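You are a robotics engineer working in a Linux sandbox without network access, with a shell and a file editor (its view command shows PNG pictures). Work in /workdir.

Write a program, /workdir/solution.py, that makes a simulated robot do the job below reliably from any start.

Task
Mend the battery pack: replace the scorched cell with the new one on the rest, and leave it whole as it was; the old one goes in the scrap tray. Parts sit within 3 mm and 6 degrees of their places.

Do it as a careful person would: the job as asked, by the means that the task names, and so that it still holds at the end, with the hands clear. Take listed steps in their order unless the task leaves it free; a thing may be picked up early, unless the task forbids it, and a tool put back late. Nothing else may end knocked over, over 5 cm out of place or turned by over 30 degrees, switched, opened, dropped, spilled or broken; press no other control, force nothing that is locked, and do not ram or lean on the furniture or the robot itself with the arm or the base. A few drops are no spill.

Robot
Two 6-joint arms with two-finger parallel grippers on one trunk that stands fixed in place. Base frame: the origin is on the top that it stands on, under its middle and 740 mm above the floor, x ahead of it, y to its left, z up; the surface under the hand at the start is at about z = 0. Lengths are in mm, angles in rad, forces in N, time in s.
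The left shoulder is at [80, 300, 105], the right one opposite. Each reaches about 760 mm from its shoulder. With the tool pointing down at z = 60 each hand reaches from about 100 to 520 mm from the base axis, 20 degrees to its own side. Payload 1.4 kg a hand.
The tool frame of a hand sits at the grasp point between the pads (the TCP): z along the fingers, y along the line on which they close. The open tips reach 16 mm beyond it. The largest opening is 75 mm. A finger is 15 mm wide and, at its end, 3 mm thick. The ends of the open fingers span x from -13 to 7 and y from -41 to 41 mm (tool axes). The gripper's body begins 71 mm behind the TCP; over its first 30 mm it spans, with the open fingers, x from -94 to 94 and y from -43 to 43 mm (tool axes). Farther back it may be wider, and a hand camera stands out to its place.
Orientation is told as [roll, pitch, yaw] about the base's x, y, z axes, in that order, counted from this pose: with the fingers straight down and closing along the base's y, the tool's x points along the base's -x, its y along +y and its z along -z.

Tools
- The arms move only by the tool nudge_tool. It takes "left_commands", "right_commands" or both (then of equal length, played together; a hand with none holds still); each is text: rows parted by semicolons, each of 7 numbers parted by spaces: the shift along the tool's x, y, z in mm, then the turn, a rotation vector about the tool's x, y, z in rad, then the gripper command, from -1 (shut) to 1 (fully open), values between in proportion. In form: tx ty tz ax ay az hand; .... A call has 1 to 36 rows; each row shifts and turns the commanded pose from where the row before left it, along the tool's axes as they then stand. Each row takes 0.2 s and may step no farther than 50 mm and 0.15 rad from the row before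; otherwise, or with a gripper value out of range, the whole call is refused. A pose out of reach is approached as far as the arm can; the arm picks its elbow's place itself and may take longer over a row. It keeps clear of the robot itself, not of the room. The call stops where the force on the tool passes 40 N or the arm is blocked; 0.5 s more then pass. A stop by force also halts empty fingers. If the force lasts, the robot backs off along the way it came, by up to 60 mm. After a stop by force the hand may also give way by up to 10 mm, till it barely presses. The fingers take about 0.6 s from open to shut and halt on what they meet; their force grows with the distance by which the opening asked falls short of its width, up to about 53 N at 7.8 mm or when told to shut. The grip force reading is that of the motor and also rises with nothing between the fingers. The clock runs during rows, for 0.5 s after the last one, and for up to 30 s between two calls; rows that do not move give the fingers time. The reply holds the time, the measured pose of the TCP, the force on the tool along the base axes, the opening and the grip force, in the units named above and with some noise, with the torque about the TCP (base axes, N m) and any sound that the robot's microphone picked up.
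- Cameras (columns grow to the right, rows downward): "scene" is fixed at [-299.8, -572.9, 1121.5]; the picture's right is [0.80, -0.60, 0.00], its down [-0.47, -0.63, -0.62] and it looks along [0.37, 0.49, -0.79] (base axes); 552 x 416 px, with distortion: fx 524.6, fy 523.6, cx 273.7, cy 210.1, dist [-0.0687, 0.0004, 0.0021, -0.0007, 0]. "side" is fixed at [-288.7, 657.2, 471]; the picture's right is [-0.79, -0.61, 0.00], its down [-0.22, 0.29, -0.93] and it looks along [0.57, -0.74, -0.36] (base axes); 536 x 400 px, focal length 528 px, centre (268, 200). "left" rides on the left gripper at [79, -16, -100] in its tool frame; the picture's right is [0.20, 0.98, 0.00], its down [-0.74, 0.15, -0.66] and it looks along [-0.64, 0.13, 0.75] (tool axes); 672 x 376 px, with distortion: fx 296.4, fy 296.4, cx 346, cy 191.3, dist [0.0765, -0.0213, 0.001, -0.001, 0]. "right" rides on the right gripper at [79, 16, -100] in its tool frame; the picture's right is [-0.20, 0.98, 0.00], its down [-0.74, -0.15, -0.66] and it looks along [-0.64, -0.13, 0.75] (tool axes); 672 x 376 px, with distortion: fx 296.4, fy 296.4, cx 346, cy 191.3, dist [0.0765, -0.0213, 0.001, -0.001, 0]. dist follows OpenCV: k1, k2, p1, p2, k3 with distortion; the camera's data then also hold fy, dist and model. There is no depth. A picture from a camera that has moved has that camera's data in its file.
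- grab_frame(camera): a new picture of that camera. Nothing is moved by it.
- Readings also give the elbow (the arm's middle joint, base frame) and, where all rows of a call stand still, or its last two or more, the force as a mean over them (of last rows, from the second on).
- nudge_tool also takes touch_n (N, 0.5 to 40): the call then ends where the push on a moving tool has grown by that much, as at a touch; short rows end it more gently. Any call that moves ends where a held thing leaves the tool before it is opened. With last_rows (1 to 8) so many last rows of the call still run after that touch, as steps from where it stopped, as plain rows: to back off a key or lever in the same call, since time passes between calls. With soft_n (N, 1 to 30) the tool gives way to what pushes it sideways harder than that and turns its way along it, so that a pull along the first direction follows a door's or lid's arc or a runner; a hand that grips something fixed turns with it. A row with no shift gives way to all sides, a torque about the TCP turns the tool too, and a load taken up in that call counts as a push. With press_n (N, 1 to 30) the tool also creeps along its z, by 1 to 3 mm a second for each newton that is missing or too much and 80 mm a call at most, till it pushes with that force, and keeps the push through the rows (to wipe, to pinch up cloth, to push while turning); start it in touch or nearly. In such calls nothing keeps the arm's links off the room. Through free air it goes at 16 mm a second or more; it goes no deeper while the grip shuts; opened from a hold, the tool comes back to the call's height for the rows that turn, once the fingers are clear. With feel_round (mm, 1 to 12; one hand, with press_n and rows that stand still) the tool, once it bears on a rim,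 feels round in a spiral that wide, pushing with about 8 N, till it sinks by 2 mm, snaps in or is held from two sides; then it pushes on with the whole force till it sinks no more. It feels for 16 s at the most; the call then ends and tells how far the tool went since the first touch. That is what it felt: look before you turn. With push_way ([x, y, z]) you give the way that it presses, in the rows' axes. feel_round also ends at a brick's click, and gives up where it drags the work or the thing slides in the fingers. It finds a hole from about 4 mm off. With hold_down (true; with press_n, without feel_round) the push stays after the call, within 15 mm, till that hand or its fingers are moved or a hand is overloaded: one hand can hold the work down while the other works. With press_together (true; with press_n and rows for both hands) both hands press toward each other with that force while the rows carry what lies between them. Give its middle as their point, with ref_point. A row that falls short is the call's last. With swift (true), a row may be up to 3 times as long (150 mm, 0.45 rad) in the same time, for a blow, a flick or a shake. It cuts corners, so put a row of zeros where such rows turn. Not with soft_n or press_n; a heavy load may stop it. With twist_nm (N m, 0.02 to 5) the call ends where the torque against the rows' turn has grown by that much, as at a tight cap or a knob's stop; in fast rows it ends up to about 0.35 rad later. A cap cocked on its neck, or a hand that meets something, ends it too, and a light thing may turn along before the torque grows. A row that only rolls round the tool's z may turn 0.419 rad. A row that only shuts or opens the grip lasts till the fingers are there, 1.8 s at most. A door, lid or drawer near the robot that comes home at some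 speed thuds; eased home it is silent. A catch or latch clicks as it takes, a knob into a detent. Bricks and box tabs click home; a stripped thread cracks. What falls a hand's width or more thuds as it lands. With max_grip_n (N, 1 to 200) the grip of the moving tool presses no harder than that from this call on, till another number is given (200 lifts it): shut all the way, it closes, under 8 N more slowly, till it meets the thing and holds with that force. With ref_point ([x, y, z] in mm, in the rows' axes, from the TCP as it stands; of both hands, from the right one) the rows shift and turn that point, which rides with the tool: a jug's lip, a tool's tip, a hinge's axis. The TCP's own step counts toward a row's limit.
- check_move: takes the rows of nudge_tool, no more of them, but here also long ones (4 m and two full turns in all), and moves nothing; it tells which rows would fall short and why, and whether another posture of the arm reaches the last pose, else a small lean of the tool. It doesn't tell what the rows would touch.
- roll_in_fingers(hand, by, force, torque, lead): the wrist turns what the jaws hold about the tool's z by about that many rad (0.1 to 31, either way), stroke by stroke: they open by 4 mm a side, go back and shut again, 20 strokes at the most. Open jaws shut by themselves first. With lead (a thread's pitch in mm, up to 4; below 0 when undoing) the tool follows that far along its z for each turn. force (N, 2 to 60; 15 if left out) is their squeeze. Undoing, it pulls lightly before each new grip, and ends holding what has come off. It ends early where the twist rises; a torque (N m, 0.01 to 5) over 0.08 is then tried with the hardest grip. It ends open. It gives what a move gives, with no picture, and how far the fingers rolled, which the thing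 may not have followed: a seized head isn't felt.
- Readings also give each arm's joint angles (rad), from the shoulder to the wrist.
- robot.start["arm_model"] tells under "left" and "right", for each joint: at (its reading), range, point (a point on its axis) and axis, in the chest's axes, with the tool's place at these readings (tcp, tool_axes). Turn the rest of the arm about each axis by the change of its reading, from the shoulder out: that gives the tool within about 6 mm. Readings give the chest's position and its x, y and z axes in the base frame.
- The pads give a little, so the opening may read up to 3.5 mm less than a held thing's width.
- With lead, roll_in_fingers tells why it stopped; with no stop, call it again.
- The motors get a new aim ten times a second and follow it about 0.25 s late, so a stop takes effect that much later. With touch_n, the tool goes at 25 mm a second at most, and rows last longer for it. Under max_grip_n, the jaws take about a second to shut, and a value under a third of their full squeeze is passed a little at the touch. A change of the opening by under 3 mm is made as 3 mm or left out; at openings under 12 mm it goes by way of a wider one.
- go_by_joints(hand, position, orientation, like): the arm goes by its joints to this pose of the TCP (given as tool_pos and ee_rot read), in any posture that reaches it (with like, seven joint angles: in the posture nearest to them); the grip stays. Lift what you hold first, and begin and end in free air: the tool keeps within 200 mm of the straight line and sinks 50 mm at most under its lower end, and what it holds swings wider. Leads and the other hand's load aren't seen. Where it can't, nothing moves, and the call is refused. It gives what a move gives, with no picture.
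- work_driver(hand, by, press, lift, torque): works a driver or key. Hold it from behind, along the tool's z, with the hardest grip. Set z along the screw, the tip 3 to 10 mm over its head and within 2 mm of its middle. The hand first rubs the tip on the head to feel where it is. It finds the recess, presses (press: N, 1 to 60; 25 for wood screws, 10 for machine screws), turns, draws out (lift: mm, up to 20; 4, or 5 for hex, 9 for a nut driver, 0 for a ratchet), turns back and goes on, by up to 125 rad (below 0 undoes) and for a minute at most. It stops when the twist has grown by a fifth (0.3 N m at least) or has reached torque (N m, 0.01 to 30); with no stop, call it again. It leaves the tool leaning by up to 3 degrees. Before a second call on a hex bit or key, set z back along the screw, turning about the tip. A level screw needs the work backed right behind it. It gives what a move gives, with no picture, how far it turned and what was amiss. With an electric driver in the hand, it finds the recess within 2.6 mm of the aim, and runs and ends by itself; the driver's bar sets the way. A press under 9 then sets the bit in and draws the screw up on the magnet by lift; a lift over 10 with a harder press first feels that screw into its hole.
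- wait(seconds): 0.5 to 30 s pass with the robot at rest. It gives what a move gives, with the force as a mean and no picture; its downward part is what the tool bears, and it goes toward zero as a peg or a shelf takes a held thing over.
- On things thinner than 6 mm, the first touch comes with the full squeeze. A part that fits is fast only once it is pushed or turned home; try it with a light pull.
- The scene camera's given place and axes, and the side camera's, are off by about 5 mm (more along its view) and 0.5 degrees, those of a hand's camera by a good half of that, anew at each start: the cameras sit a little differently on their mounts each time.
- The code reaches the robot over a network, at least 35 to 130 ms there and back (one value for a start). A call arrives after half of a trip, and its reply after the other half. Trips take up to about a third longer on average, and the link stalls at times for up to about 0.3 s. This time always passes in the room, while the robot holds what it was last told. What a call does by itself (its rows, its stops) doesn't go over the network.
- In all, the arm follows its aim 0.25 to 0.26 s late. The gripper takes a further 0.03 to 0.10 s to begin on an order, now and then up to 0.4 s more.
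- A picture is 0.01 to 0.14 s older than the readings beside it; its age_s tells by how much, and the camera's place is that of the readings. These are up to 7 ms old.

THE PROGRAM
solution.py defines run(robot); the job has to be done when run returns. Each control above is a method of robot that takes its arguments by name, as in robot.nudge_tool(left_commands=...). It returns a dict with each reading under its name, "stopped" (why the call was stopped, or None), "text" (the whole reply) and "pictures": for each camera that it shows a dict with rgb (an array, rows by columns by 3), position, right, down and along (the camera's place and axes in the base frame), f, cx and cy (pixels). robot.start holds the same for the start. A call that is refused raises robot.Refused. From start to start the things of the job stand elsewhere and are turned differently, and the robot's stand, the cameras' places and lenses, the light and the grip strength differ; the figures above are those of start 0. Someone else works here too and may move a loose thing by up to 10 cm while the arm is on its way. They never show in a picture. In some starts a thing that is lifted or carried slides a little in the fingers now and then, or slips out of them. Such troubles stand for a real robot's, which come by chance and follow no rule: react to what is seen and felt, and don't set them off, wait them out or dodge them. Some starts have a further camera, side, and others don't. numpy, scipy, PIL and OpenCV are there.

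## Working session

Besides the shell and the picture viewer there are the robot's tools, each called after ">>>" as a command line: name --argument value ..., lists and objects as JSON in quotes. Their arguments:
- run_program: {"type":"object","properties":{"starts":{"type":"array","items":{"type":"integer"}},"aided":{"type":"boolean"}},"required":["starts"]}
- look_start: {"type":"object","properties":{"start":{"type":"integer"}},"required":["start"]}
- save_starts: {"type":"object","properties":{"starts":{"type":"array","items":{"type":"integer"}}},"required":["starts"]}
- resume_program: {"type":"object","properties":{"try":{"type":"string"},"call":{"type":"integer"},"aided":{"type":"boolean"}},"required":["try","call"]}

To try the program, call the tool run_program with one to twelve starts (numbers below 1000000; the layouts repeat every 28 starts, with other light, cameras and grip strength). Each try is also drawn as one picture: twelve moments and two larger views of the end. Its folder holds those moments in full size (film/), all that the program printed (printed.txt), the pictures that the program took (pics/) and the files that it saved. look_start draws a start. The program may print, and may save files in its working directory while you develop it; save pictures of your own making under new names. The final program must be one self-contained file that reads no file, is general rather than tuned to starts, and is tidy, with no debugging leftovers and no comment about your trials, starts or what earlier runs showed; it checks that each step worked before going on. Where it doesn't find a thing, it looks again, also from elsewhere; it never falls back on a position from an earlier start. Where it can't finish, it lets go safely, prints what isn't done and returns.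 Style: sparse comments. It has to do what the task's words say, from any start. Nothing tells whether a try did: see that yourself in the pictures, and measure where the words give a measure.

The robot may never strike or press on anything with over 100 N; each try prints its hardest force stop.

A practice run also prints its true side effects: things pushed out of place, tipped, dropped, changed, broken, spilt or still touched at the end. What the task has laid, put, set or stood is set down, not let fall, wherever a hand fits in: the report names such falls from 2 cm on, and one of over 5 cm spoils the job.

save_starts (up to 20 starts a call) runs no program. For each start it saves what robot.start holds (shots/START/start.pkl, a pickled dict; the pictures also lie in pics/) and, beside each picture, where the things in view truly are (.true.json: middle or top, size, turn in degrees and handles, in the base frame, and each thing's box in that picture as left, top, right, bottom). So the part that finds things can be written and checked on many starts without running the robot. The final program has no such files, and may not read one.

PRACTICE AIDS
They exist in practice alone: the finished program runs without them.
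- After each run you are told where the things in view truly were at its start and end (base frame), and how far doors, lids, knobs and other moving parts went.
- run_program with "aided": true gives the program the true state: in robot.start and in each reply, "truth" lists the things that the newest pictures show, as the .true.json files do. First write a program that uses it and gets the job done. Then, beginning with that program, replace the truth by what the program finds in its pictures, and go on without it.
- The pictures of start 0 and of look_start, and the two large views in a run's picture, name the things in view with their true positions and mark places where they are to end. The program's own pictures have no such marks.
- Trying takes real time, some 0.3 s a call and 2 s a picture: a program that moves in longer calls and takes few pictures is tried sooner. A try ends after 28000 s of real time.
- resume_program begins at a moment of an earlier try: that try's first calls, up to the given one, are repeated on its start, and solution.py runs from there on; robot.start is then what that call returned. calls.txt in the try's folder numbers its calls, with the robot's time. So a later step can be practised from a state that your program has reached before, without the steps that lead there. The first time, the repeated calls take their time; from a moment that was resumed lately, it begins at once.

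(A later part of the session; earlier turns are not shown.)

>>> run_program --starts '[4025,4053,4081,4013,4007,4018,4009,4011,4017,4023,4041,4005]' --aided true

```text
start 4025: the program ran to its end; ended at 67 s after 22 calls; force stops 0; side effects: none; picture: runs/059_start4025/film.png
truly, at the start (base frame, mm): battery shell middle [376.0, 57.0, 8.0], turned 174.0 degrees; cell middle [653.0, -138.0, 9.0], turned -141.0 degrees; battery lid middle [377.0, 64.0, 15.0], turned 174.0 degrees; lid clip middle [480.0, 52.0, 15.0], turned 174.0 degrees; lid clip middle [274.0, 75.0, 15.0], turned 174.0 degrees; scrap tray top [350.0, -98.0, 4.0], turned 155.0 degrees; leaflet middle [558.0, -295.0, 133.0], turned 179.0 degrees; scrap tray middle [350.0, -98.0, 14.0], turned 155.0 degrees
truly, at the end (base frame, mm): battery shell middle [376.0, 57.0, 8.0], turned 174.0 degrees; cell middle [653.0, -138.0, 9.0], turned -141.0 degrees; battery lid middle [377.0, 64.0, 15.0], turned 174.0 degrees; lid clip middle [480.0, 52.0, 15.0], turned 174.0 degrees; lid clip middle [274.0, 75.0, 15.0], turned 174.0 degrees; scrap tray top [350.0, -98.0, 4.0], turned 155.0 degrees
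Could not take off a clip this time: the left arm has no clear way.
Could not take off a clip this time: the left arm has no clear way.
Could not take off a clip this time: the left arm has no clear way.
Could not take off a clip this time: the left arm has no clear way.
Could not take off a clip this time: the left arm has no clear way.
Could not take off a clip this time: the left arm has no clear way.
Could not take off a clip this time: the left arm has no clear way.
Could not take off a clip this time: the left arm has no clear way.
Could not take off a clip this time: the left arm has no clear way.
Could not take off a clip this time: the left arm has no clear way.
Not done: take off a clip, and all that follows.

start 4053: the program ran to its end; ended at 706 s after 359 calls; force stops 0; side effects: none; picture: runs/059_start4053/film.png
truly, at the start (base frame, mm): battery shell middle [376.0, 57.0, 8.0], turned 174.0 degrees; cell middle [653.0, -138.0, 9.0], turned -141.0 degrees; battery lid middle [377.0, 64.0, 15.0], turned 174.0 degrees; lid clip middle [480.0, 52.0, 15.0], turned 174.0 degrees; lid clip middle [274.0, 75.0, 15.0], turned 174.0 degrees; scrap tray top [350.0, -98.0, 4.0], turned 155.0 degrees; leaflet middle [558.0, -295.0, 133.0], turned 179.0 degrees; scrap tray middle [350.0, -98.0, 14.0], turned 155.0 degrees
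truly, at the end (base frame, mm): battery shell middle [375.0, 57.0, 8.0], turned 174.0 degrees; cell middle [341.0, 67.0, 12.0], turned 174.0 degrees; battery lid middle [376.0, 64.0, 15.0], turned 174.0 degrees; lid clip middle [479.0, 53.0, 15.0], turned 174.0 degrees; lid clip middle [272.0, 74.0, 15.0], turned 174.0 degrees; scorched cell middle [354.0, -101.0, 13.0], turned 125.0 degrees; scrap tray top [350.0, -98.0, 4.0], turned 155.0 degrees
Could not put in the new cell this time: the new cell is not where it was.
The pack is mended.

start 4081: the program ran to its end; ended at 908 s after 505 calls; force stops 0; side effects: none; picture: runs/059_start4081/film.png
truly, at the start (base frame, mm): battery shell middle [376.0, 57.0, 8.0], turned 174.0 degrees; cell middle [653.0, -138.0, 9.0], turned -141.0 degrees; battery lid middle [377.0, 64.0, 15.0], turned 174.0 degrees; lid clip middle [480.0, 52.0, 15.0], turned 174.0 degrees; lid clip middle [274.0, 75.0, 15.0], turned 174.0 degrees; scrap tray top [350.0, -98.0, 4.0], turned 155.0 degrees; leaflet middle [558.0, -295.0, 133.0], turned 179.0 degrees; scrap tray middle [350.0, -98.0, 14.0], turned 155.0 degrees
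truly, at the end (base frame, mm): battery shell middle [375.0, 58.0, 8.0], turned 174.0 degrees; cell middle [341.0, 68.0, 12.0], turned 174.0 degrees; battery lid middle [376.0, 64.0, 15.0], turned 174.0 degrees; lid clip middle [479.0, 53.0, 15.0], turned 175.0 degrees; lid clip middle [272.0, 75.0, 15.0], turned 173.0 degrees; scorched cell middle [349.0, -99.0, 13.0], turned 95.0 degrees; scrap tray top [350.0, -98.0, 4.0], turned 155.0 degrees
Could not put on a clip this time: a clip did not snap home.
Could not put on a clip this time: a clip did not snap home.
Could not put on a clip this time: a clip did not snap home.
The pack is mended.

start 4013: the program ran to its end; ended at 567 s after 296 calls; force stops 0; side effects: none; picture: runs/059_start4013/film.png
truly, at the start (base frame, mm): battery shell middle [358.0, -49.0, 8.0], turned -47.0 degrees; cell middle [166.0, -139.0, 9.0], turned -74.0 degrees; battery lid middle [353.0, -54.0, 15.0], turned -47.0 degrees; lid clip middle [283.0, 23.0, 15.0], turned -47.0 degrees; lid clip middle [424.0, -130.0, 15.0], turned -47.0 degrees; scrap tray top [278.0, -229.0, 4.0], turned -83.0 degrees; scrap tray middle [278.0, -229.0, 14.0], turned -83.0 degrees; leaflet middle [499.0, 37.0, 133.0], turned -46.0 degrees; rest middle [78.0, 92.0, 7.0], turned -45.0 degrees; switch plate middle [-92.0, 375.0, 16.0], turned -45.0 degrees
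truly, at the end (base frame, mm): battery shell middle [354.0, -50.0, 8.0], turned -48.0 degrees; cell middle [372.0, -79.0, 12.0], turned -48.0 degrees; battery lid middle [349.0, -54.0, 15.0], turned -48.0 degrees; lid clip middle [279.0, 22.0, 15.0], turned -47.0 degrees; lid clip middle [419.0, -131.0, 15.0], turned -48.0 degrees; scorched cell middle [280.0, -231.0, 13.0], turned 127.0 degrees; scrap tray top [278.0, -229.0, 4.0], turned -83.0 degrees; scrap tray middle [278.0, -229.0, 14.0], turned -83.0 degrees
The pack is mended.

start 4007: the program ran to its end; ended at 633 s after 319 calls; force stops 0; side effects: none; picture: runs/059_start4007/film.png
truly, at the start (base frame, mm): battery shell middle [251.0, -122.0, 8.0], turned -3.0 degrees; cell middle [179.0, 66.0, 9.0], turned -69.0 degrees; battery lid middle [250.0, -128.0, 15.0], turned -3.0 degrees; lid clip middle [146.0, -122.0, 15.0], turned -3.0 degrees; lid clip middle [354.0, -134.0, 15.0], turned -3.0 degrees; scrap tray top [494.0, -271.0, 4.0], turned -65.0 degrees; scrap tray middle [494.0, -271.0, 14.0], turned -65.0 degrees; leaflet middle [483.0, 53.0, 133.0], turned -44.0 degrees; rest middle [78.0, 92.0, 7.0], turned -45.0 degrees
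truly, at the end (base frame, mm): battery shell middle [251.0, -122.0, 8.0], turned -3.0 degrees; cell middle [285.0, -131.0, 12.0], turned -3.0 degrees; battery lid middle [251.0, -129.0, 15.0], turned -3.0 degrees; lid clip middle [147.0, -123.0, 15.0], turned -4.0 degrees; lid clip middle [355.0, -135.0, 15.0], turned -4.0 degrees; scorched cell middle [494.0, -275.0, 13.0], turned -65.0 degrees; scrap tray top [494.0, -271.0, 4.0], turned -65.0 degrees
The pack is mended.

start 4018: the program ran to its end; ended at 621 s after 304 calls; force stops 0; side effects: none; picture: runs/059_start4018/film.png
truly, at the start (base frame, mm): battery shell middle [280.0, -103.0, 8.0], turned -13.0 degrees; cell middle [150.0, 136.0, 9.0], turned 162.0 degrees; battery lid middle [278.0, -110.0, 15.0], turned -13.0 degrees; lid clip middle [177.0, -86.0, 15.0], turned -13.0 degrees; lid clip middle [380.0, -133.0, 15.0], turned -13.0 degrees; scrap tray top [473.0, -271.0, 4.0], turned -24.0 degrees; scrap tray middle [473.0, -271.0, 14.0], turned -24.0 degrees; leaflet middle [454.0, 53.0, 133.0], turned -42.0 degrees; rest middle [78.0, 92.0, 7.0], turned -45.0 degrees
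truly, at the end (base frame, mm): battery shell middle [278.0, -103.0, 8.0], turned -13.0 degrees; cell middle [311.0, -117.0, 12.0], turned -13.0 degrees; battery lid middle [277.0, -109.0, 15.0], turned -13.0 degrees; lid clip middle [175.0, -86.0, 15.0], turned -13.0 degrees; lid clip middle [378.0, -132.0, 15.0], turned -13.0 degrees; scorched cell middle [473.0, -273.0, 13.0], turned -85.0 degrees; scrap tray top [473.0, -271.0, 4.0], turned -24.0 degrees
The pack is mended.

start 4009: the program ran to its end; ended at 797 s after 351 calls; force stops 0; side effects: none; picture: runs/059_start4009/film.png
truly, at the start (base frame, mm): battery shell middle [377.0, 227.0, 8.0], turned -178.0 degrees; cell middle [561.0, 416.0, 9.0], turned -73.0 degrees; battery lid middle [377.0, 233.0, 15.0], turned -178.0 degrees; lid clip middle [481.0, 236.0, 15.0], turned -178.0 degrees; lid clip middle [273.0, 230.0, 15.0], turned -178.0 degrees; scrap tray top [218.0, 37.0, 4.0], turned -98.0 degrees; rest middle [516.0, 346.0, 7.0], turned -135.0 degrees; leaflet middle [509.0, 11.0, 133.0], turned -133.0 degrees; scrap tray middle [218.0, 37.0, 14.0], turned -98.0 degrees; red keycap middle [633.0, 600.0, 12.0], turned -135.0 degrees
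truly, at the end (base frame, mm): battery shell middle [335.0, 171.0, 8.0], turned -90.0 degrees; cell middle [329.0, 274.0, 12.0], turned -90.0 degrees; cell middle [329.0, 205.0, 12.0], turned -90.0 degrees; cell middle [561.0, 416.0, 9.0], turned -73.0 degrees; cell middle [328.0, 67.0, 12.0], turned -90.0 degrees; battery lid middle [233.0, 427.0, 9.0], turned -91.0 degrees; lid clip middle [267.0, -211.0, 13.0], turned 89.0 degrees; lid clip middle [209.0, -110.0, 13.0], turned -91.0 degrees; scorched cell middle [487.0, 169.0, 9.0], turned -92.0 degrees; scrap tray top [218.0, 37.0, 4.0], turned -98.0 degrees
Could not take off a clip this time: the clip sits too tight.
Could not take out the scorched cell this time: the right hand was held up.
Could not take out the scorched cell this time: the pack is not where it was.
Could not take out the scorched cell this time: the scorched cell has moved.
Could not take out the scorched cell this time: the pack is not where it was.
Could not take out the scorched cell this time: the pack is not where it was.
Could not take out the scorched cell this time: the pack is not where it was.
Could not take out the scorched cell this time: the scorched cell has moved.
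Could not take out the scorched cell this time: the fingers missed the scorched cell.
Could not take out the scorched cell this time: the fingers missed the scorched cell.
Could not take out the scorched cell this time: the scorched cell has moved.
Not done: take out the scorched cell, and all that follows.

start 4011: the program ran to its end; ended at 624 s after 335 calls; force stops 0; side effects: none; picture: runs/059_start4011/film.png
truly, at the start (base frame, mm): battery shell middle [374.0, 198.0, 8.0], turned -173.0 degrees; cell middle [617.0, 374.0, 9.0], turned -77.0 degrees; battery lid middle [374.0, 204.0, 15.0], turned -173.0 degrees; lid clip middle [477.0, 216.0, 15.0], turned -173.0 degrees; lid clip middle [270.0, 192.0, 15.0], turned -173.0 degrees; scrap tray top [152.0, 39.0, 4.0], turned 167.0 degrees; rest middle [516.0, 346.0, 7.0], turned -135.0 degrees; leaflet middle [533.0, -3.0, 133.0], turned -138.0 degrees; scrap tray middle [152.0, 39.0, 14.0], turned 167.0 degrees; orange keycap middle [674.0, 559.0, 12.0], turned -135.0 degrees; red keycap middle [633.0, 600.0, 12.0], turned -135.0 degrees
truly, at the end (base frame, mm): battery shell middle [373.0, 196.0, 8.0], turned -174.0 degrees; cell middle [338.0, 199.0, 12.0], turned -174.0 degrees; battery lid middle [373.0, 203.0, 15.0], turned -174.0 degrees; lid clip middle [476.0, 213.0, 15.0], turned -175.0 degrees; lid clip middle [269.0, 193.0, 15.0], turned -174.0 degrees; scorched cell middle [150.0, 39.0, 13.0], turned 46.0 degrees; scrap tray top [152.0, 39.0, 4.0], turned 167.0 degrees
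Could not put on a clip this time: a clip did not snap home.
The pack is mended.

start 4017: the program ran to its end; ended at 549 s after 278 calls; force stops 0; side effects: none; picture: runs/059_start4017/film.png
truly, at the start (base frame, mm): battery shell middle [373.0, 203.0, 8.0], turned -170.0 degrees; cell middle [440.0, 405.0, 9.0], turned -48.0 degrees; battery lid middle [372.0, 209.0, 15.0], turned -170.0 degrees; lid clip middle [475.0, 227.0, 15.0], turned -170.0 degrees; lid clip middle [270.0, 192.0, 15.0], turned -170.0 degrees; scrap tray top [152.0, 71.0, 4.0], turned -87.0 degrees; rest middle [516.0, 346.0, 7.0], turned -135.0 degrees; leaflet middle [520.0, 2.0, 133.0], turned -140.0 degrees; scrap tray middle [152.0, 71.0, 14.0], turned -87.0 degrees; orange keycap middle [674.0, 559.0, 12.0], turned -135.0 degrees; red keycap middle [633.0, 600.0, 12.0], turned -135.0 degrees
truly, at the end (base frame, mm): battery shell middle [373.0, 205.0, 8.0], turned -170.0 degrees; cell middle [338.0, 206.0, 12.0], turned -170.0 degrees; battery lid middle [371.0, 211.0, 15.0], turned -170.0 degrees; lid clip middle [474.0, 229.0, 15.0], turned -170.0 degrees; lid clip middle [269.0, 193.0, 15.0], turned -170.0 degrees; scorched cell middle [155.0, 77.0, 13.0], turned -56.0 degrees; scrap tray top [152.0, 72.0, 4.0], turned -87.0 degrees
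The pack is mended.

start 4023: the program ran to its end; ended at 558 s after 283 calls; force stops 0; side effects: none; picture: runs/059_start4023/film.png
truly, at the start (base frame, mm): battery shell middle [307.0, 163.0, 8.0], turned -79.0 degrees; cell middle [358.0, 389.0, 9.0], turned 51.0 degrees; battery lid middle [300.0, 162.0, 15.0], turned -79.0 degrees; lid clip middle [282.0, 264.0, 15.0], turned -79.0 degrees; lid clip middle [319.0, 59.0, 15.0], turned -79.0 degrees; scrap tray top [172.0, 12.0, 4.0], turned -155.0 degrees; rest middle [516.0, 346.0, 7.0], turned -135.0 degrees; scrap tray middle [172.0, 12.0, 14.0], turned -155.0 degrees; leaflet middle [545.0, 10.0, 133.0], turned -134.0 degrees; red keycap middle [633.0, 600.0, 12.0], turned -135.0 degrees
truly, at the end (base frame, mm): battery shell middle [303.0, 163.0, 8.0], turned -80.0 degrees; cell middle [302.0, 128.0, 12.0], turned -80.0 degrees; battery lid middle [297.0, 161.0, 15.0], turned -80.0 degrees; lid clip middle [279.0, 264.0, 15.0], turned -80.0 degrees; lid clip middle [315.0, 59.0, 15.0], turned -80.0 degrees; scorched cell middle [173.0, 14.0, 13.0], turned -94.0 degrees; scrap tray top [172.0, 12.0, 4.0], turned -155.0 degrees
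The pack is mended.

start 4041: the program ran to its end; ended at 582 s after 297 calls; force stops 0; side effects: none; picture: runs/059_start4041/film.png
truly, at the start (base frame, mm): battery shell middle [358.0, -49.0, 8.0], turned -47.0 degrees; cell middle [166.0, -139.0, 9.0], turned -74.0 degrees; battery lid middle [353.0, -54.0, 15.0], turned -47.0 degrees; lid clip middle [283.0, 23.0, 15.0], turned -47.0 degrees; lid clip middle [424.0, -130.0, 15.0], turned -47.0 degrees; scrap tray top [278.0, -229.0, 4.0], turned -83.0 degrees; scrap tray middle [278.0, -229.0, 14.0], turned -83.0 degrees; leaflet middle [499.0, 37.0, 133.0], turned -46.0 degrees; rest middle [78.0, 92.0, 7.0], turned -45.0 degrees; switch plate middle [-92.0, 375.0, 16.0], turned -45.0 degrees
truly, at the end (base frame, mm): battery shell middle [354.0, -51.0, 8.0], turned -48.0 degrees; cell middle [372.0, -80.0, 12.0], turned -48.0 degrees; battery lid middle [349.0, -56.0, 15.0], turned -48.0 degrees; lid clip middle [279.0, 21.0, 15.0], turned -48.0 degrees; lid clip middle [419.0, -133.0, 15.0], turned -47.0 degrees; scorched cell middle [280.0, -231.0, 13.0], turned 128.0 degrees; scrap tray top [278.0, -229.0, 4.0], turned -83.0 degrees; scrap tray middle [278.0, -229.0, 14.0], turned -83.0 degrees
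The pack is mended.

start 4005: the program ran to its end; ended at 634 s after 319 calls; force stops 1, the hardest at 40 N; side effects: none; picture: runs/059_start4005/film.png
truly, at the start (base frame, mm): battery shell middle [221.0, -15.0, 8.0], turned -35.0 degrees; cell middle [72.0, 129.0, 9.0], turned 25.0 degrees; battery lid middle [217.0, -20.0, 15.0], turned -35.0 degrees; lid clip middle [132.0, 39.0, 15.0], turned -35.0 degrees; lid clip middle [303.0, -79.0, 15.0], turned -35.0 degrees; scrap tray top [286.0, -288.0, 4.0], turned -125.0 degrees; scrap tray middle [286.0, -288.0, 14.0], turned -125.0 degrees; rest middle [270.0, 260.0, 7.0], turned -90.0 degrees; leaflet middle [523.0, -34.0, 133.0], turned -89.0 degrees; orange keycap middle [231.0, 522.0, 12.0], turned -90.0 degrees; switch plate middle [350.0, 580.0, 16.0], turned -90.0 degrees; thumb nut middle [290.0, 580.0, 12.0], turned 0.0 degrees; keycap board middle [265.0, 580.0, 7.0], turned -90.0 degrees; red keycap middle [173.0, 522.0, 12.0], turned -90.0 degrees; purple keycap middle [231.0, 580.0, 12.0], turned -90.0 degrees; blue keycap middle [173.0, 580.0, 12.0], turned -90.0 degrees
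truly, at the end (base frame, mm): battery shell middle [222.0, -15.0, 8.0], turned -34.0 degrees; cell middle [247.0, -41.0, 12.0], turned -34.0 degrees; battery lid middle [218.0, -20.0, 15.0], turned -34.0 degrees; lid clip middle [133.0, 38.0, 15.0], turned -34.0 degrees; lid clip middle [304.0, -79.0, 15.0], turned -35.0 degrees; scorched cell middle [277.0, -285.0, 13.0], turned -124.0 degrees; scrap tray top [285.0, -288.0, 4.0], turned -124.0 degrees; rest middle [270.0, 260.0, 7.0], turned -90.0 degrees
Could not lay the scorched cell in the tray this time: the right hand was held up.
The pack is mended.
```

```bash
cd /workdir && ls && wc -l src/*.py && cat build.sh && ls dev && ls runs | tail -20
```

```text
__pycache__
build.sh
dev
pics
runs
shots
solution.py
src
start0
truth.txt
v
  123 src/a_base.py
  239 src/b_arm.py
  115 src/c_view.py
  110 src/d_parts.py
  421 src/e_scene.py
  348 src/f_plan.py
  612 src/g_task.py
 1968 total
#!/bin/bash
# usage: build.sh [final | resume FOLDER CALL]
cd /workdir; cat src/[a-g]_*.py > solution.py
if [ "$1" != final ]; then cat dev/tail.py >> solution.py; fi
if [ "$1" = resume ]; then sed -i "s/^RESUME = None/RESUME = ('$2', $3)/" solution.py; fi
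python3 -m py_compile solution.py && wc -l solution.py
acc.py
cal.py
check.py
cm.py
cm2.py
data.py
e1.py
e10.py
e11.py
e12.py
e13.py
e14.py
e15.py
e2.py
e3.py
e4.py
e5.py
e6.py
e7.py
e8.py
e9.py
ed.py
ev.py
evc.py
exp.py
exp_lag.py
f1.py
f2.py
f3.py
fin.py
g1.py
g2.py
g3.py
geo.py
h1.py
h2.py
h3.py
h4.py
h5.py
h6.py
h7.py
h8.py
hd.py
id1.py
id2.py
id3.py
ins.py
k1.py
kin.py
lay.py
lib0.py
lid.py
map.py
maps.pkl
mont.py
moves.py
n.sh
off.py
p1.py
p2.py
p3.py
p4.py
pics.py
plot.py
pm.py
presses.py
pulls.py
r21.py
reach.py
reg_cell.py
rv.py
s.sh
self.py
self2.py
self3.py
solution_032.py
solution_final1.py
solution_final2.py
solution_final3.py
solution_final4.py
solution_final5.py
sph.py
src_bak1
src_bak2
src_bak3
src_bak4
src_bak5
src_bak6
src_bak7
src_bak8
sun.py
sun0.pkl
sun1.pkl
sun_r.py
sv.py
t1.pkl
t1.py
t2.pkl
t2.py
t3.py
t4.py
tail.py
truth.py
vis0.py
walls.py
055_start3034
055_start3035
056_start3027
056_start3029
056_start3031
056_start3033
057_start3033
058_start3033
059_start4005
059_start4007
059_start4009
059_start4011
059_start4013
059_start4017
059_start4018
059_start4023
059_start4025
059_start4041
059_start4053
059_start4081
```

```bash
cd /workdir && cat src/g_task.py
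```

```text
# ---------------------------------------------------------------- the job

SURVEY = [(-0.15, 1.95), (0.25, 1.0), (0, -1.0), (0.1, -1.9)]
WORTH_MOVING, MISSES_IN_A_ROW, MISSES_IN_ALL = 1.0, 10, 40
LID_TRIES = [(0, 0.3), (0, 0.3), (0, 1.4), (0, -0.8), (1.2, 0.3), (-1.2, 0.3)]
CELL_SPANS = np.linspace((-20, 27, -31), (20, 31, -27), 8).T
TRAY_SEATS = [(0, shift(z=13) @ turn(Z, angle)) for angle in np.arange(12) * np.pi / 6]


class Job:
    def __init__(self, robot):
        self.robot = robot
        self.arms = left, right = [Arm(robot, 'left', 1), Arm(robot, 'right', -1)]
        left.other, right.other = right, left
        self.scene = Scene(self.arms)
        self.done, self.origin, self.benches, self.misses = set(), None, [], 0

    # Looking

    def look(self, arm, wanted=(), pictures=None):
        view = View((pictures or self.robot.grab_frame(camera=arm.name)['pictures'])[arm.name], arm)
        self.scene.observe(view, [self.scene.root(part) for part in wanted])
        return view

    def confirm(self, arm, part):
        view, root = self.look(arm, [part]), self.scene.root(part)
        if root.seen is not view:
            root.seen = None
            raise Setback('the %s is not where it was' % root.name)

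    def survey(self, wanted, pictures=None):
        """Looks all over the table from above."""
        scene = self.scene
        first = [scene.shell] * (scene.shell in wanted)
        views = [self.look(arm, first, pictures) for arm in self.arms if pictures]
        for arm in self.arms:
            self.go_home(arm)
        for arm in self.arms:
            for wrist in SURVEY:
                arm.follow([mirrored(arm, np.r_[-0.65, -0.25, -0.27, 1.48, wrist])], 40)
                views.append(self.look(arm, first))
            self.go_home(arm)
        for view in views:
            scene.age(view.arm, view.q)
            for part in wanted:
                if part is not scene.shell:
                    scene.track(view, part, part.seen is None)
            scene.chart(view)

    def view_of(self, point, eyes, across=False):
        """Looks at a point from a side other than those of the earlier looks."""
        cost, *plan = plan_view(self.scene, point, eyes, across)
        if cost > UNFIT:
            raise Setback('there is no place to look from')
        arm, q = plan
        self.go_home(arm.other)
        self.travel(arm, q)
        eyes.append((arm.pose() @ arm.mount)[:3, 3])
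        return arm

    def find(self, part):
        part, eyes = self.scene.root(part), []
        while part.seen is None and part.local is not None and len(eyes) < 3:
            point = self.scene.pose(part)[:3, 3]
            if plan_view(self.scene, point, eyes, False)[0] > UNFIT:
                break
            self.look(self.view_of(point, eyes), [part])
        if part.seen is None:
            self.survey([part])
        if part.seen is None:
            raise Setback('the %s is not to be seen' % part.name)

    def inspect(self):
        """Tells which bay holds the scorched cell, and which way each cell points."""
        scene, eyes = self.scene, []
        sums = np.zeros((len(BAYS), 3, 2))
        scene.put(scene.contents, scene.shell, shift(), SEATED)
        self.find(scene.shell)
        for x in (0, 70, -70, 0):
            view = self.look(self.view_of(apply(scene.pose(scene.shell), [x, 0, 12]), eyes, True), [scene.shell])
            facing = offset(scene.pose(scene.shell) @ BAYS[0], scene.camera(view))[1:3]
            y, z = 8.5 * facing / norm(facing)
            for i, bay in enumerate(BAYS):
                sums[i] += [view.greenness(scene.patch(view, bay[0, 3] + span, (y - 3, y, y + 3), 12 + z))
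                            for span in CELL_SPANS]
            middles, fronts, backs = (sums[..., 1] / (sums[..., 0] + 0.01)).T
            ways = backs - fronts
            if sums[..., 0].min() > 0.5 and (middles < 0.3).sum() == 1 and abs(ways).min() > 0.25:
                for cell, i in zip([scene.old] + scene.cells, np.argsort(middles)):
                    cell.seat = BAYS[i] @ turn(Z, np.pi * (ways[i] < 0))
                    scene.put(cell, scene.shell, cell.seat, SEATED * [4, 1, 1, 1, 1, 1])
                scene.new.seat, scene.contents.parent, scene.contents.local = scene.old.seat, None, None
                return scene.track(view, scene.shell, True)
        scene.shell.seen = None
        raise Setback('the scorched cell was not made out')

    # Moving

    def travel(self, arm, q):
        if q is None:
            raise Setback('a pose is out of reach')
        arm.follow(Space(self.scene, arm, max(arm.width, arm.opening)).path(q), 25 if self.scene.load(arm) else 38)

    def go_home(self, arm):
        if not arm.in_step:
            arm.reset_aim()
        if abs(arm.q - mirrored(arm, HOME)).max() > 0.1:
            arm.opening = 0
            self.travel(arm, mirrored(arm, HOME))

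    def over(self, arm, T, height):
        """A load comes and goes straight up and down, an empty hand along its fingers."""
        return (raised if self.scene.load(arm) else backed)(T, height)

    def rise(self, arm, height=HOVER, leave=raised):
        goals = (leave(arm.pose(), height * share) for share in (1, 0.8, 0.6, 0.4))
        arm.line(next((goal for goal in goals if arm.joints(goal) is not None), arm.pose()), 12, free=False)

    def hover(self, arm, part, tool, height=HOVER):
        """Brings the tool over its pose in the part's frame, following the part by sight."""
        scene = self.scene
        scene.target = arm, scene.pose(part) @ tool
        high = arm.joints(self.over(arm, scene.pose(part) @ tool, height + 25))
        higher = self.misses % 2 == 1 or not scene.load(arm)
        extra = 25 * (higher and Space(scene, arm, arm.opening).cost(high) < 2)
        for _ in range(4):
            self.travel(arm, arm.joints(self.over(arm, scene.pose(part) @ tool, height + extra)))
            self.confirm(arm, part)
            goal = scene.pose(part) @ tool
            if Space(scene, arm, arm.width, scene.shell, True, part).work(goal, exits=()) > UNFIT:
                raise Setback('the %s has to be reached another way' % part.name)
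            error = offset(self.over(arm, goal, height + extra), arm.pose())
            if norm(error[:3]) < 12 and norm(error[3:]) < 0.1:
                return
        raise Setback('the hand did not come to rest over the %s' % part.name)

    def descend(self, arm, part, tool, height, tolerance):
        for first in (True, False):
            before = self.over(arm, self.scene.pose(part) @ tool, height)
            arm.line(before, 12)
            if self.look(arm, [part]) is self.scene.root(part).seen or not first:
                break
            arm.line(self.over(arm, self.scene.pose(part) @ tool, HOVER), 12)
            self.confirm(arm, part)
        goal = self.over(arm, self.scene.pose(part) @ tool, height)
        if norm((goal - before)[:3, 3]) > 12:
            raise Setback('the %s has moved' % part.name)
        arm.settle(goal, tolerance)

    # Handling

    def close_on(self, arm, part, tool, opening):
        scene, arm.opening = self.scene, opening
        self.hover(arm, part, tool)
        self.descend(arm, part, tool, 22, 1.2)
        arm.line(scene.pose(part) @ tool, 8)
        arm.settle(scene.pose(part) @ tool, 1.5, tries=3)
        if norm(offset(scene.pose(part) @ tool, arm.pose())[:3]) > (6 if part.round and not part.parent else 4):
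            raise Setback('the fingers did not get round the %s' % part.name)
        arm.grip(0)
        if not -4 < arm.width - part.width(tool) < 2:
            arm.held_width = 0
            raise Setback('the fingers missed the %s' % part.name)
        scene.shake(scene.root(part), 1.5)

    def held_as(self, arm, part, grasp, local):
        """Where the part lies in the fingers that have just shut on it."""
        error = offset(arm.pose() @ inverse(grasp), self.scene.pose(part))
        closing = abs(local[1, :3]).round()
        return local @ twist(error * np.r_[1 - closing, closing])

    def take(self, arm, part, local):
        self.scene.bare |= self.scene.distances(self.scene.family(part)) < 15
        self.scene.put(part, arm, local, IN_HAND)
        arm.weight, part.dropped = part.weight, False

    def release(self, arm, parent, local, spread):
        arm.ease_off()
        self.scene.put(self.scene.load(arm), parent, local, spread)
        arm.let_go()
        self.rise(arm)

    def came_free(self, arm):
        with contextlib.suppress(Setback):
            low = HOVER + 25 - arm.pose()[2, 3]
            if not self.scene.load(arm) and arm.opening == 0 and arm.width > 5:
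                arm.let_go()
            if low > 15:
                self.rise(arm, low, raised if self.scene.load(arm) else backed)
            return True

    def withdraw(self):
        """Brings both hands up into free air, a pulling one first."""
        order = sorted(self.arms, key=lambda arm: -arm.force)
        for arm in order:
            with contextlib.suppress(Setback):
                arm.ease_off()
        stuck = [arm for arm in order if not self.came_free(arm)]
        for arm in stuck:
            with contextlib.suppress(Setback):
                if arm.other not in stuck:
                    self.go_home(arm.other)
            self.came_free(arm)
        for arm in self.arms:
            if not arm.in_step:
                arm.reset_aim()

    def goal_cost(self, arm, part, local, base, seats):
        return min(plan_place(self.scene, arm, part, local, base, seats)[0], RELAY) if seats else 0

    def best_grasp(self, part, pose, base, seats):
        return plan_pick(self.scene, part, pose, lambda arm, local: self.goal_cost(arm, part, local, base, seats))

    def pick(self, part, base=None, seats=()):
        """Takes a loose part, if possible so that it can go straight to one of the seats."""
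        self.find(part)
        cost, *plan = self.best_grasp(part, self.scene.pose(part), base, seats)
        if cost > UNFIT and part.round:
            cost, *plan = plan_pick(self.scene, part, self.scene.pose(part), lambda arm, local: 0, far_grasps)
        if cost > UNFIT:
            part.seen = None
            raise Setback('the %s is out of reach' % part.name)
        arm, grasp, local = plan
        self.go_home(arm.other)
        self.close_on(arm, part, grasp, opening_for(part, grasp))
        self.take(arm, part, self.held_as(arm, part, grasp, local))
        if part is self.scene.shell:
            self.origin = self.origin or (arm, arm.q, part.local)
        self.rise(arm)

    def hold_down(self, arm, part, hold, opening):
        arm.opening = opening
        if opening:
            self.close_on(arm, part, hold, opening)
        else:
            self.hover(arm, part, hold)
            self.descend(arm, part, hold, 12, 1.0)
            arm.line(raised(self.scene.pose(part) @ hold, -2), 6, free=False)
        arm.push(-HARDEST, rows=5)

    def pull_out(self, part, base=None, seats=()):
        """One hand holds the pack down while the other pulls the part out of its seat."""
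        scene = self.scene
        self.find(scene.shell)
        cost, *plan = plan_pull(scene, part, lambda arm, local: self.goal_cost(arm, part, local, base, seats) / 6)
        if cost > UNFIT:
            self.done.discard(scene.shell)
            raise Setback('both hands do not fit in at the %s' % part.name)
        puller, grasp, local, (held, hold, opening) = plan
        holder = puller.other
        self.go_home(puller)
        self.hold_down(holder, held, hold, opening)
        self.close_on(puller, part, grasp, opening_for(part, grasp))
        gap = (holder.pose() - scene.pose(held) @ hold)[:3, 3]
        if norm(gap[:2]) > 13 or gap[2] < -18:
            raise Setback('the holding fingers slid off')
        local, q, start = self.held_as(puller, part, grasp, local), puller.q, puller.pose()
        pressed = holder.pose()[2, 3]
        try:
            for force in np.linspace(0, HARDEST, 10)[2:]:
                puller.push(force, q, 2)
                lift, yielded = puller.pose()[2, 3] - start[2, 3], holder.pose()[2, 3] - pressed
                if lift > 22 or yielded > 4:
                    break
        finally:
            if puller.emptied():
                scene.drop(part)
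        if lift < 22 + 2.2 * max(yielded, 0):
            scene.tight = True
            self.done.discard(scene.shell)
            raise Setback('the %s sits too tight' % part.name)
        self.take(puller, part, local)
        with contextlib.suppress(Shortfall):
            puller.line(raised(start, HOVER), 15, free=False)
        self.withdraw()
        scene.shake(scene.shell, 3)
        self.look(holder, [scene.shell])

    def lay_down(self, arm, base, seat):
        """Sets the held part down on the table or in the tray."""
        scene, part = self.scene, self.scene.load(arm)
        if base:
            self.hover(arm, base, seat @ inverse(part.local))
        else:
            scene.target = arm, seat @ inverse(part.local)
            self.travel(arm, arm.joints(raised(seat @ inverse(part.local), HOVER)))
            self.look(arm, [part])
        goal = scene.pose(base) @ seat @ inverse(part.local)
        arm.line(raised(goal, 10), 10)
        arm.settle(raised(goal, 10), 2.5, apply(part.local, part.ends()), 3)
        arm.line(raised(goal, -4), 5, free=False)
        floor = part.lowest(goal @ part.local)
        # A part that could not be seen in the fingers may hang lower than thought.
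        if (scene.pose(part) - goal @ part.local)[2, 3] > 13 + (0 if part.seen else 5 * min(self.misses, 2)):
            scene.bare &= norm(MAP - goal[:3, 3] * [1, 1, 0]) > 30
            raise Setback('something lies under the %s' % part.name)
        self.release(arm, None, raised(part.flat(scene.pose(part)), floor), LAID)
        self.look(arm, [part])

    def park(self, part, base=None, seats=()):
        """Lays the held part on bare table, from where it can go on to one of the seats."""
        scene, arm = self.scene, part.parent
        self.go_home(arm.other)
        space, options = Space(scene, arm, arm.width + 14, alone=True), []
        near = scene.pose(part)
        if seats:
            near = shift(*([330, 0, 0] - near[:3, 3])) @ near
        elif part in scene.clips:
            near = scene.pose(scene.shell) @ shift(2.2 * part.seat[0, 3])
        for cost, spot in free_spots(scene, part, near)[:2000]:
            if len(options) == 40:
                break
            cost += space.work(spot @ inverse(part.local))
            if cost < UNFIT:
                options.append((cost, spot))
        if seats:
            options = [(cost + self.best_grasp(part, spot, base, seats)[0], spot) for cost, spot in options]
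        cost, *spot = cheapest(options)
        if cost > UNFIT:
            raise Setback('there is no room to put the %s down' % part.name)
        self.lay_down(arm, None, *spot)

    def set_down_here(self, part):
        """Lowers the held part till it meets whatever lies below, and lets go."""
        arm, start = part.parent, part.parent.pose()
        for depth in np.arange(10, part.lowest(self.scene.pose(part)) + 20, 10):
            arm.line(raised(start, -depth), 5, free=False)
            if (arm.pose() - start)[2, 3] + depth > 12:
                break
        self.release(arm, None, self.scene.pose(part), ASKEW)

    def fetch(self, part, base, seats):
        """Gets the part into a hand that can take it to a seat, by way of the table if need be."""
        for _ in range(4):
            if base:
                self.find(base)
            if part.parent not in self.arms:
                self.pick(part, base, seats)
            cost, *seat = plan_place(self.scene, part.parent, part, part.local, base, seats)
            if cost < RELAY:
                self.go_home(part.parent.other)
                return part.parent, *seat
            self.park(part, base, seats)
        raise Setback('no grasp takes the %s to its place' % part.name)

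    def move(self, part, seats, base=None):
        arm, seat = self.fetch(part, base, seats)
        self.lay_down(arm, base, seat)

    def lower(self, arm, part, seat, entry, clearance):
        """Lowers the held part so that it is exactly over its seat at the height where it enters."""
        goal = self.scene.pose(self.scene.shell) @ seat @ inverse(part.local)
        q = arm.joints(raised(goal, entry))
        if q is None:
            raise Setback('a pose is out of reach')
        q[1] += clearance / jacobian(arm.side, q)[2, 1]
        arm.line(arm.pose(q), 10)
        arm.settle(arm.pose(q), 0.5, apply(part.local, part.ends()), 8)
        arm.dip(clearance + 4, 4)

    def misfit(self, part, seat):
        """How far the part's ends are from their places in the pack."""
        pose = inverse(self.scene.pose(self.scene.shell) @ seat) @ self.scene.pose(part)
        return apply(pose, part.ends()) - part.ends()

    def press_in(self, arm, part, seat, force):
        scene, arm.sounds = self.scene, ''
        arm.line(scene.pose(scene.shell) @ seat @ inverse(part.local), 4, free=False)
        q = arm.q
        for share in (0.35, 0.6, 0.8, 1) if force > 10 else (1,):
            if not arm.sounds:
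                arm.push(-force * share, q, 2)
        arm.push(-3)
        scene.shake(scene.shell, 1)
        scene.P = scene.loosened(part, SLID / 5, arm.pose())

    # Steps

    def bring_pack(self):
        """Puts the pack where both hands can work on it, unless it lies well enough."""
        pack = self.scene.shell
        if pack.parent is None:
            self.find(pack)
            self.benches = plan_bench(self.scene)
        if pack.parent or self.benches[0][0] > WORTH_MOVING:
            self.move(pack, self.benches)
        self.done.add(pack)

    def take_off_clip(self):
        scene = self.scene
        if scene.shell not in self.done or self.misses > 1:
            self.bring_pack()
        clips = [clip for clip in scene.clips if clip.parent is scene.shell]
        self.pull_out(min(clips, key=lambda clip: plan_pull(scene, clip)[0]))

    def return_pack(self):
        scene, (arm, q, local) = self.scene, self.origin
        spots = [(0, scene.shell.flat(arm.pose(q) @ local))]
        if on_map(scene.distances([scene.tray]), apply(spots[0][1], np.linspace(*scene.shell.ends()))).min() < 20:
            spots = free_spots(scene, scene.shell, spots[0][1], 3)[:20]
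        self.move(scene.shell, spots)
        self.origin = None

    def take_off_lid(self):
        scene, lid = self.scene, self.scene.lid
        self.pick(lid, None, varied(lid, free_spots(scene, lid, scene.pose(lid)), 80, 30))

    def scrap_old_cell(self):
        self.move(self.scene.old, TRAY_SEATS, self.scene.tray)
        self.done.add(self.scene.old)

    def check_tray(self):
        scene = self.scene
        scene.tray.seen = scene.old.seen = None
        self.find(scene.tray)
        self.find(scene.old)
        inside = abs(offset(scene.pose(scene.tray), scene.pose(scene.old))[:3]) < (52, 37, 30)
        if not inside.all():
            self.done.remove(scene.old)
            raise Setback('the scorched cell is not in the tray')
        self.done.add(scene.tray)

    def insert_new_cell(self):
        scene, cell = self.scene, self.scene.new
        arm, seat = self.fetch(cell, scene.shell, [(0, cell.seat)])
        self.hover(arm, scene.shell, seat @ inverse(cell.local))
        self.descend(arm, scene.shell, seat @ inverse(cell.local), 22, 2)
        self.lower(arm, cell, seat, 12, 7)
        self.press_in(arm, cell, seat, 30)
        self.release(arm, scene.shell, seat, SEATED)
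        self.check_new_cell()

    def check_new_cell(self):
        """Measures the height of the cell's ends from the side."""
        scene, cell = self.scene, self.scene.new
        arm = self.view_of(scene.pose(cell)[:3, 3], [], True)
        scene.put(cell, scene.shell, cell.seat, SEATED * [5, 2, 20, 1, 100, 10])
        if self.look(arm, [cell]) is not cell.seen or self.misfit(cell, cell.seat)[:, 2].max() > 3:
            raise Setback('the new cell is not home')
        scene.put(cell, scene.shell, cell.seat, SEATED * [4, 1, 2, 1, 10, 1])
        self.done.add(cell)

    def press_new_cell(self):
        """Presses on the higher end of a cell that has not gone home."""
        scene, cell = self.scene, self.scene.new
        place = np.clip(300 * cell.local[2, 0], -15, 15)
        scene.put(cell, scene.shell, cell.seat, SEATED)
        spaces = [Space(scene, arm, 0, scene.shell, alone=True) for arm in self.arms]
        holds = [hold for _, hold, _ in presses_on(cell, range(-20, 21, 10))]
        cost, arm, hold = cheapest((space.work(scene.pose(cell) @ hold, -FIRM, [backed]) + abs(hold[0, 3] - place) / 8,
                                    space.arm, hold) for space in spaces for hold in holds)
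        if cost > UNFIT:
            raise Setback('the new cell is out of reach')
        self.go_home(arm.other)
        self.hold_down(arm, cell, raised(hold, 4), 0)
        self.withdraw()
        self.check_new_cell()

    def close_lid(self):
        scene, lid = self.scene, self.scene.lid
        arm, seat = self.fetch(lid, scene.shell, [(0, lid.seat)])
        self.hover(arm, scene.shell, plan_aside(scene, arm, seat @ inverse(lid.local)), 0)
        arm.line(raised(scene.pose(scene.shell) @ seat @ inverse(lid.local), 30), 12)
        x, y = LID_TRIES[self.misses % len(LID_TRIES)]
        way = scene.plug.local[1, 1] if scene.plug in scene.known() else (-1) ** self.misses
        self.lower(arm, lid, shift(x, way * y) @ seat, 8, 10)
        # The rim may catch on the connector: it slides off that, or else the clips draw it off.
        self.press_in(arm, lid, shift(y=-2.5 * way) @ seat, 8)
        self.look(arm, [lid])
        if self.misfit(lid, seat)[:, 2].max() > 4.5:
            raise Setback('the lid did not go on')
        self.release(arm, scene.shell, seat, SEATED)
        self.done.add(lid)

    def stand_up(self, clip):
        """Gives a fallen clip a quarter turn: the hand takes it leaning one way and sets it down leaning the other."""
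        scene, pose = self.scene, self.scene.pose(clip)
        if clip.parent is None:
            axis = pose[:3, 1] if pose[2, 2] < -0.7 else np.cross(pose[:3, 2], [0, 0, 1])
            clip.handle = inverse(pose) @ raised(shift(*pose[:3, 3]) @ turn(Z, np.arctan2(-axis[0], axis[1])), 3)
        seats = [(cost / 2 + risk, clip.resting(shift(*spot[:3, 3]) @ turn(Z, angle) @ turn(Y, np.pi / 2 - short)
                                                @ inverse(clip.handle)))
                 for cost, spot in varied(clip, free_spots(scene, clip, pose), 90, 6)
                 for angle in np.arange(12) * np.pi / 6 for short, risk in ((0.15, 0), (0.3, 2.5))]
        self.move(clip, seats)

    def stands(self, clip):
        """Whether the clip is upright, or was so when the hand took it."""
        if clip.parent:
            return np.allclose(clip.handle, np.eye(4))
        self.find(clip)
        clip.handle = np.eye(4)
        return self.scene.pose(clip)[2, 2] > 0.7

    def retrieve(self, part):
        """Goes on with a part that has slipped on its way out of the pack."""
        scene = self.scene
        self.find(part)
        pose = inverse(scene.pose(scene.shell) @ part.seat) @ scene.pose(part)
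        if part is scene.lid:
            self.take_off_lid()
        elif norm(pose[:3, 3] * [1, 1, 0.5]) < 7 and abs(pose[0, 0]) > 0.97:
            scene.put(part, scene.shell, part.seat, SEATED * 3)
            part.dropped = False
        elif part is scene.old:
            self.scrap_old_cell()
        elif self.stands(part):
            self.pick(part)
        else:
            self.stand_up(part)

    def clip_on(self, clip):
        scene, pack = self.scene, self.scene.shell
        if not self.stands(clip):
            return self.stand_up(clip)
        arm, seat = self.fetch(clip, pack, [(0, clip.seat)] + [(4, clip.seat @ turn(Z, np.pi))] * (self.misses > 6))
        self.hover(arm, pack, seat @ inverse(clip.local))
        for x, y in (0, 0), (0, 0), (1.5, 1), (-1.5, -1):
            self.descend(arm, pack, seat @ inverse(clip.local), 30, 3)
            self.lower(arm, clip, shift(x, y) @ seat, 22, 7)
            arm.line(raised(scene.pose(pack) @ shift(x) @ seat @ inverse(clip.local), 4), 6, free=False)
            if self.misfit(clip, seat)[:, 2].mean() < 13:
                self.look(arm, [pack])
                arm.settle(raised(scene.pose(pack) @ shift(x) @ seat @ inverse(clip.local), 3), 0.8)
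                self.press_in(arm, clip, shift(x) @ seat, HARDEST)
                if arm.sounds:
                    self.done.add(clip)
                    return self.release(arm, pack, seat, SEATED * 3)
            scene.P = scene.loosened(clip, SLID / 5, arm.pose())
        raise Setback('a clip did not snap home')

    def next_step(self):
        """What is to be done next, in words and as a function; None when all is done."""
        scene = self.scene
        held = next((part for part in scene.parts if part.parent in self.arms), None)
        if scene.new not in self.done:
            if held in [scene.lid] + scene.clips:
                return 'put the %s aside' % held.name, lambda: self.park(held)
            for part in [scene.lid, scene.old] + scene.clips:
                if part.dropped:
                    return 'take up the fallen %s' % part.name, lambda: self.retrieve(part)
            if any(clip.parent is scene.shell for clip in scene.clips):
                return 'take off a clip', self.take_off_clip
            if scene.lid.parent is scene.shell:
                return 'take off the lid', self.take_off_lid
            if scene.old.seat is None:
                return 'find the scorched cell', self.inspect
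            if scene.old.parent is scene.shell:
                return 'take out the scorched cell', lambda: self.pull_out(scene.old, scene.tray, TRAY_SEATS)
            if scene.old not in self.done:
                return 'lay the scorched cell in the tray', self.scrap_old_cell
            if scene.new.parent is scene.shell:
                return 'press the new cell home', self.press_new_cell
            return 'put in the new cell', self.insert_new_cell
        if scene.lid not in self.done:
            return 'put on the lid', self.close_lid
        for clip in sorted(scene.clips, key=lambda clip: clip is not held):
            if clip not in self.done:
                return 'put on a clip', lambda: self.clip_on(clip)
        if self.origin is not None:
            return 'put the pack back', self.return_pack
        if scene.old not in self.done:
            return 'lay the scorched cell in the tray', self.scrap_old_cell
        if scene.tray not in self.done:
            return 'check the tray', self.check_tray

    def recover(self):
        scene = self.scene
        for arm in self.arms:
            if arm.emptied():
                arm.held_width = arm.weight = 0
                if scene.load(arm):
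                    scene.drop(scene.load(arm))
        self.withdraw()
        if scene.shell.local is not None:
            scene.shake(scene.shell, 3)

    def attempt(self, task, action):
        scene = self.scene
        scene.target = None
        try:
            action()
            scene.failed, self.misses = [], 0
        except (Setback, np.linalg.LinAlgError) as setback:
            print('Could not %s this time: %s.' % (task, setback))
            scene.failed += [scene.target] if scene.target else []
            self.misses += 1
            self.recover()

    def finish(self):
        """Sets down whatever is still held, at worst where it is, and takes both hands away."""
        for arm in self.arms:
            for action in [self.park] * 3 + [self.set_down_here] * 2:
                if part := self.scene.load(arm):
                    self.attempt('set the %s down' % part.name, lambda: action(part))
        for arm in self.arms * 2:
            if not self.scene.load(arm):
                self.attempt('take the %s hand away' % arm.name, lambda: self.go_home(arm))

    def run(self):
        wanted = [self.scene.shell, self.scene.tray, self.scene.new]
        self.attempt('look around', lambda: self.survey(wanted, self.robot.start['pictures']))
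        setbacks = 0
        while (step := self.next_step()) and self.misses < MISSES_IN_A_ROW and setbacks < MISSES_IN_ALL:
            self.attempt(*step)
            setbacks += self.misses > 0
        self.finish()
        print('Not done: %s, and all that follows.' % step[0] if step else 'The pack is mended.')


def run(robot):
    Job(robot).run()
```

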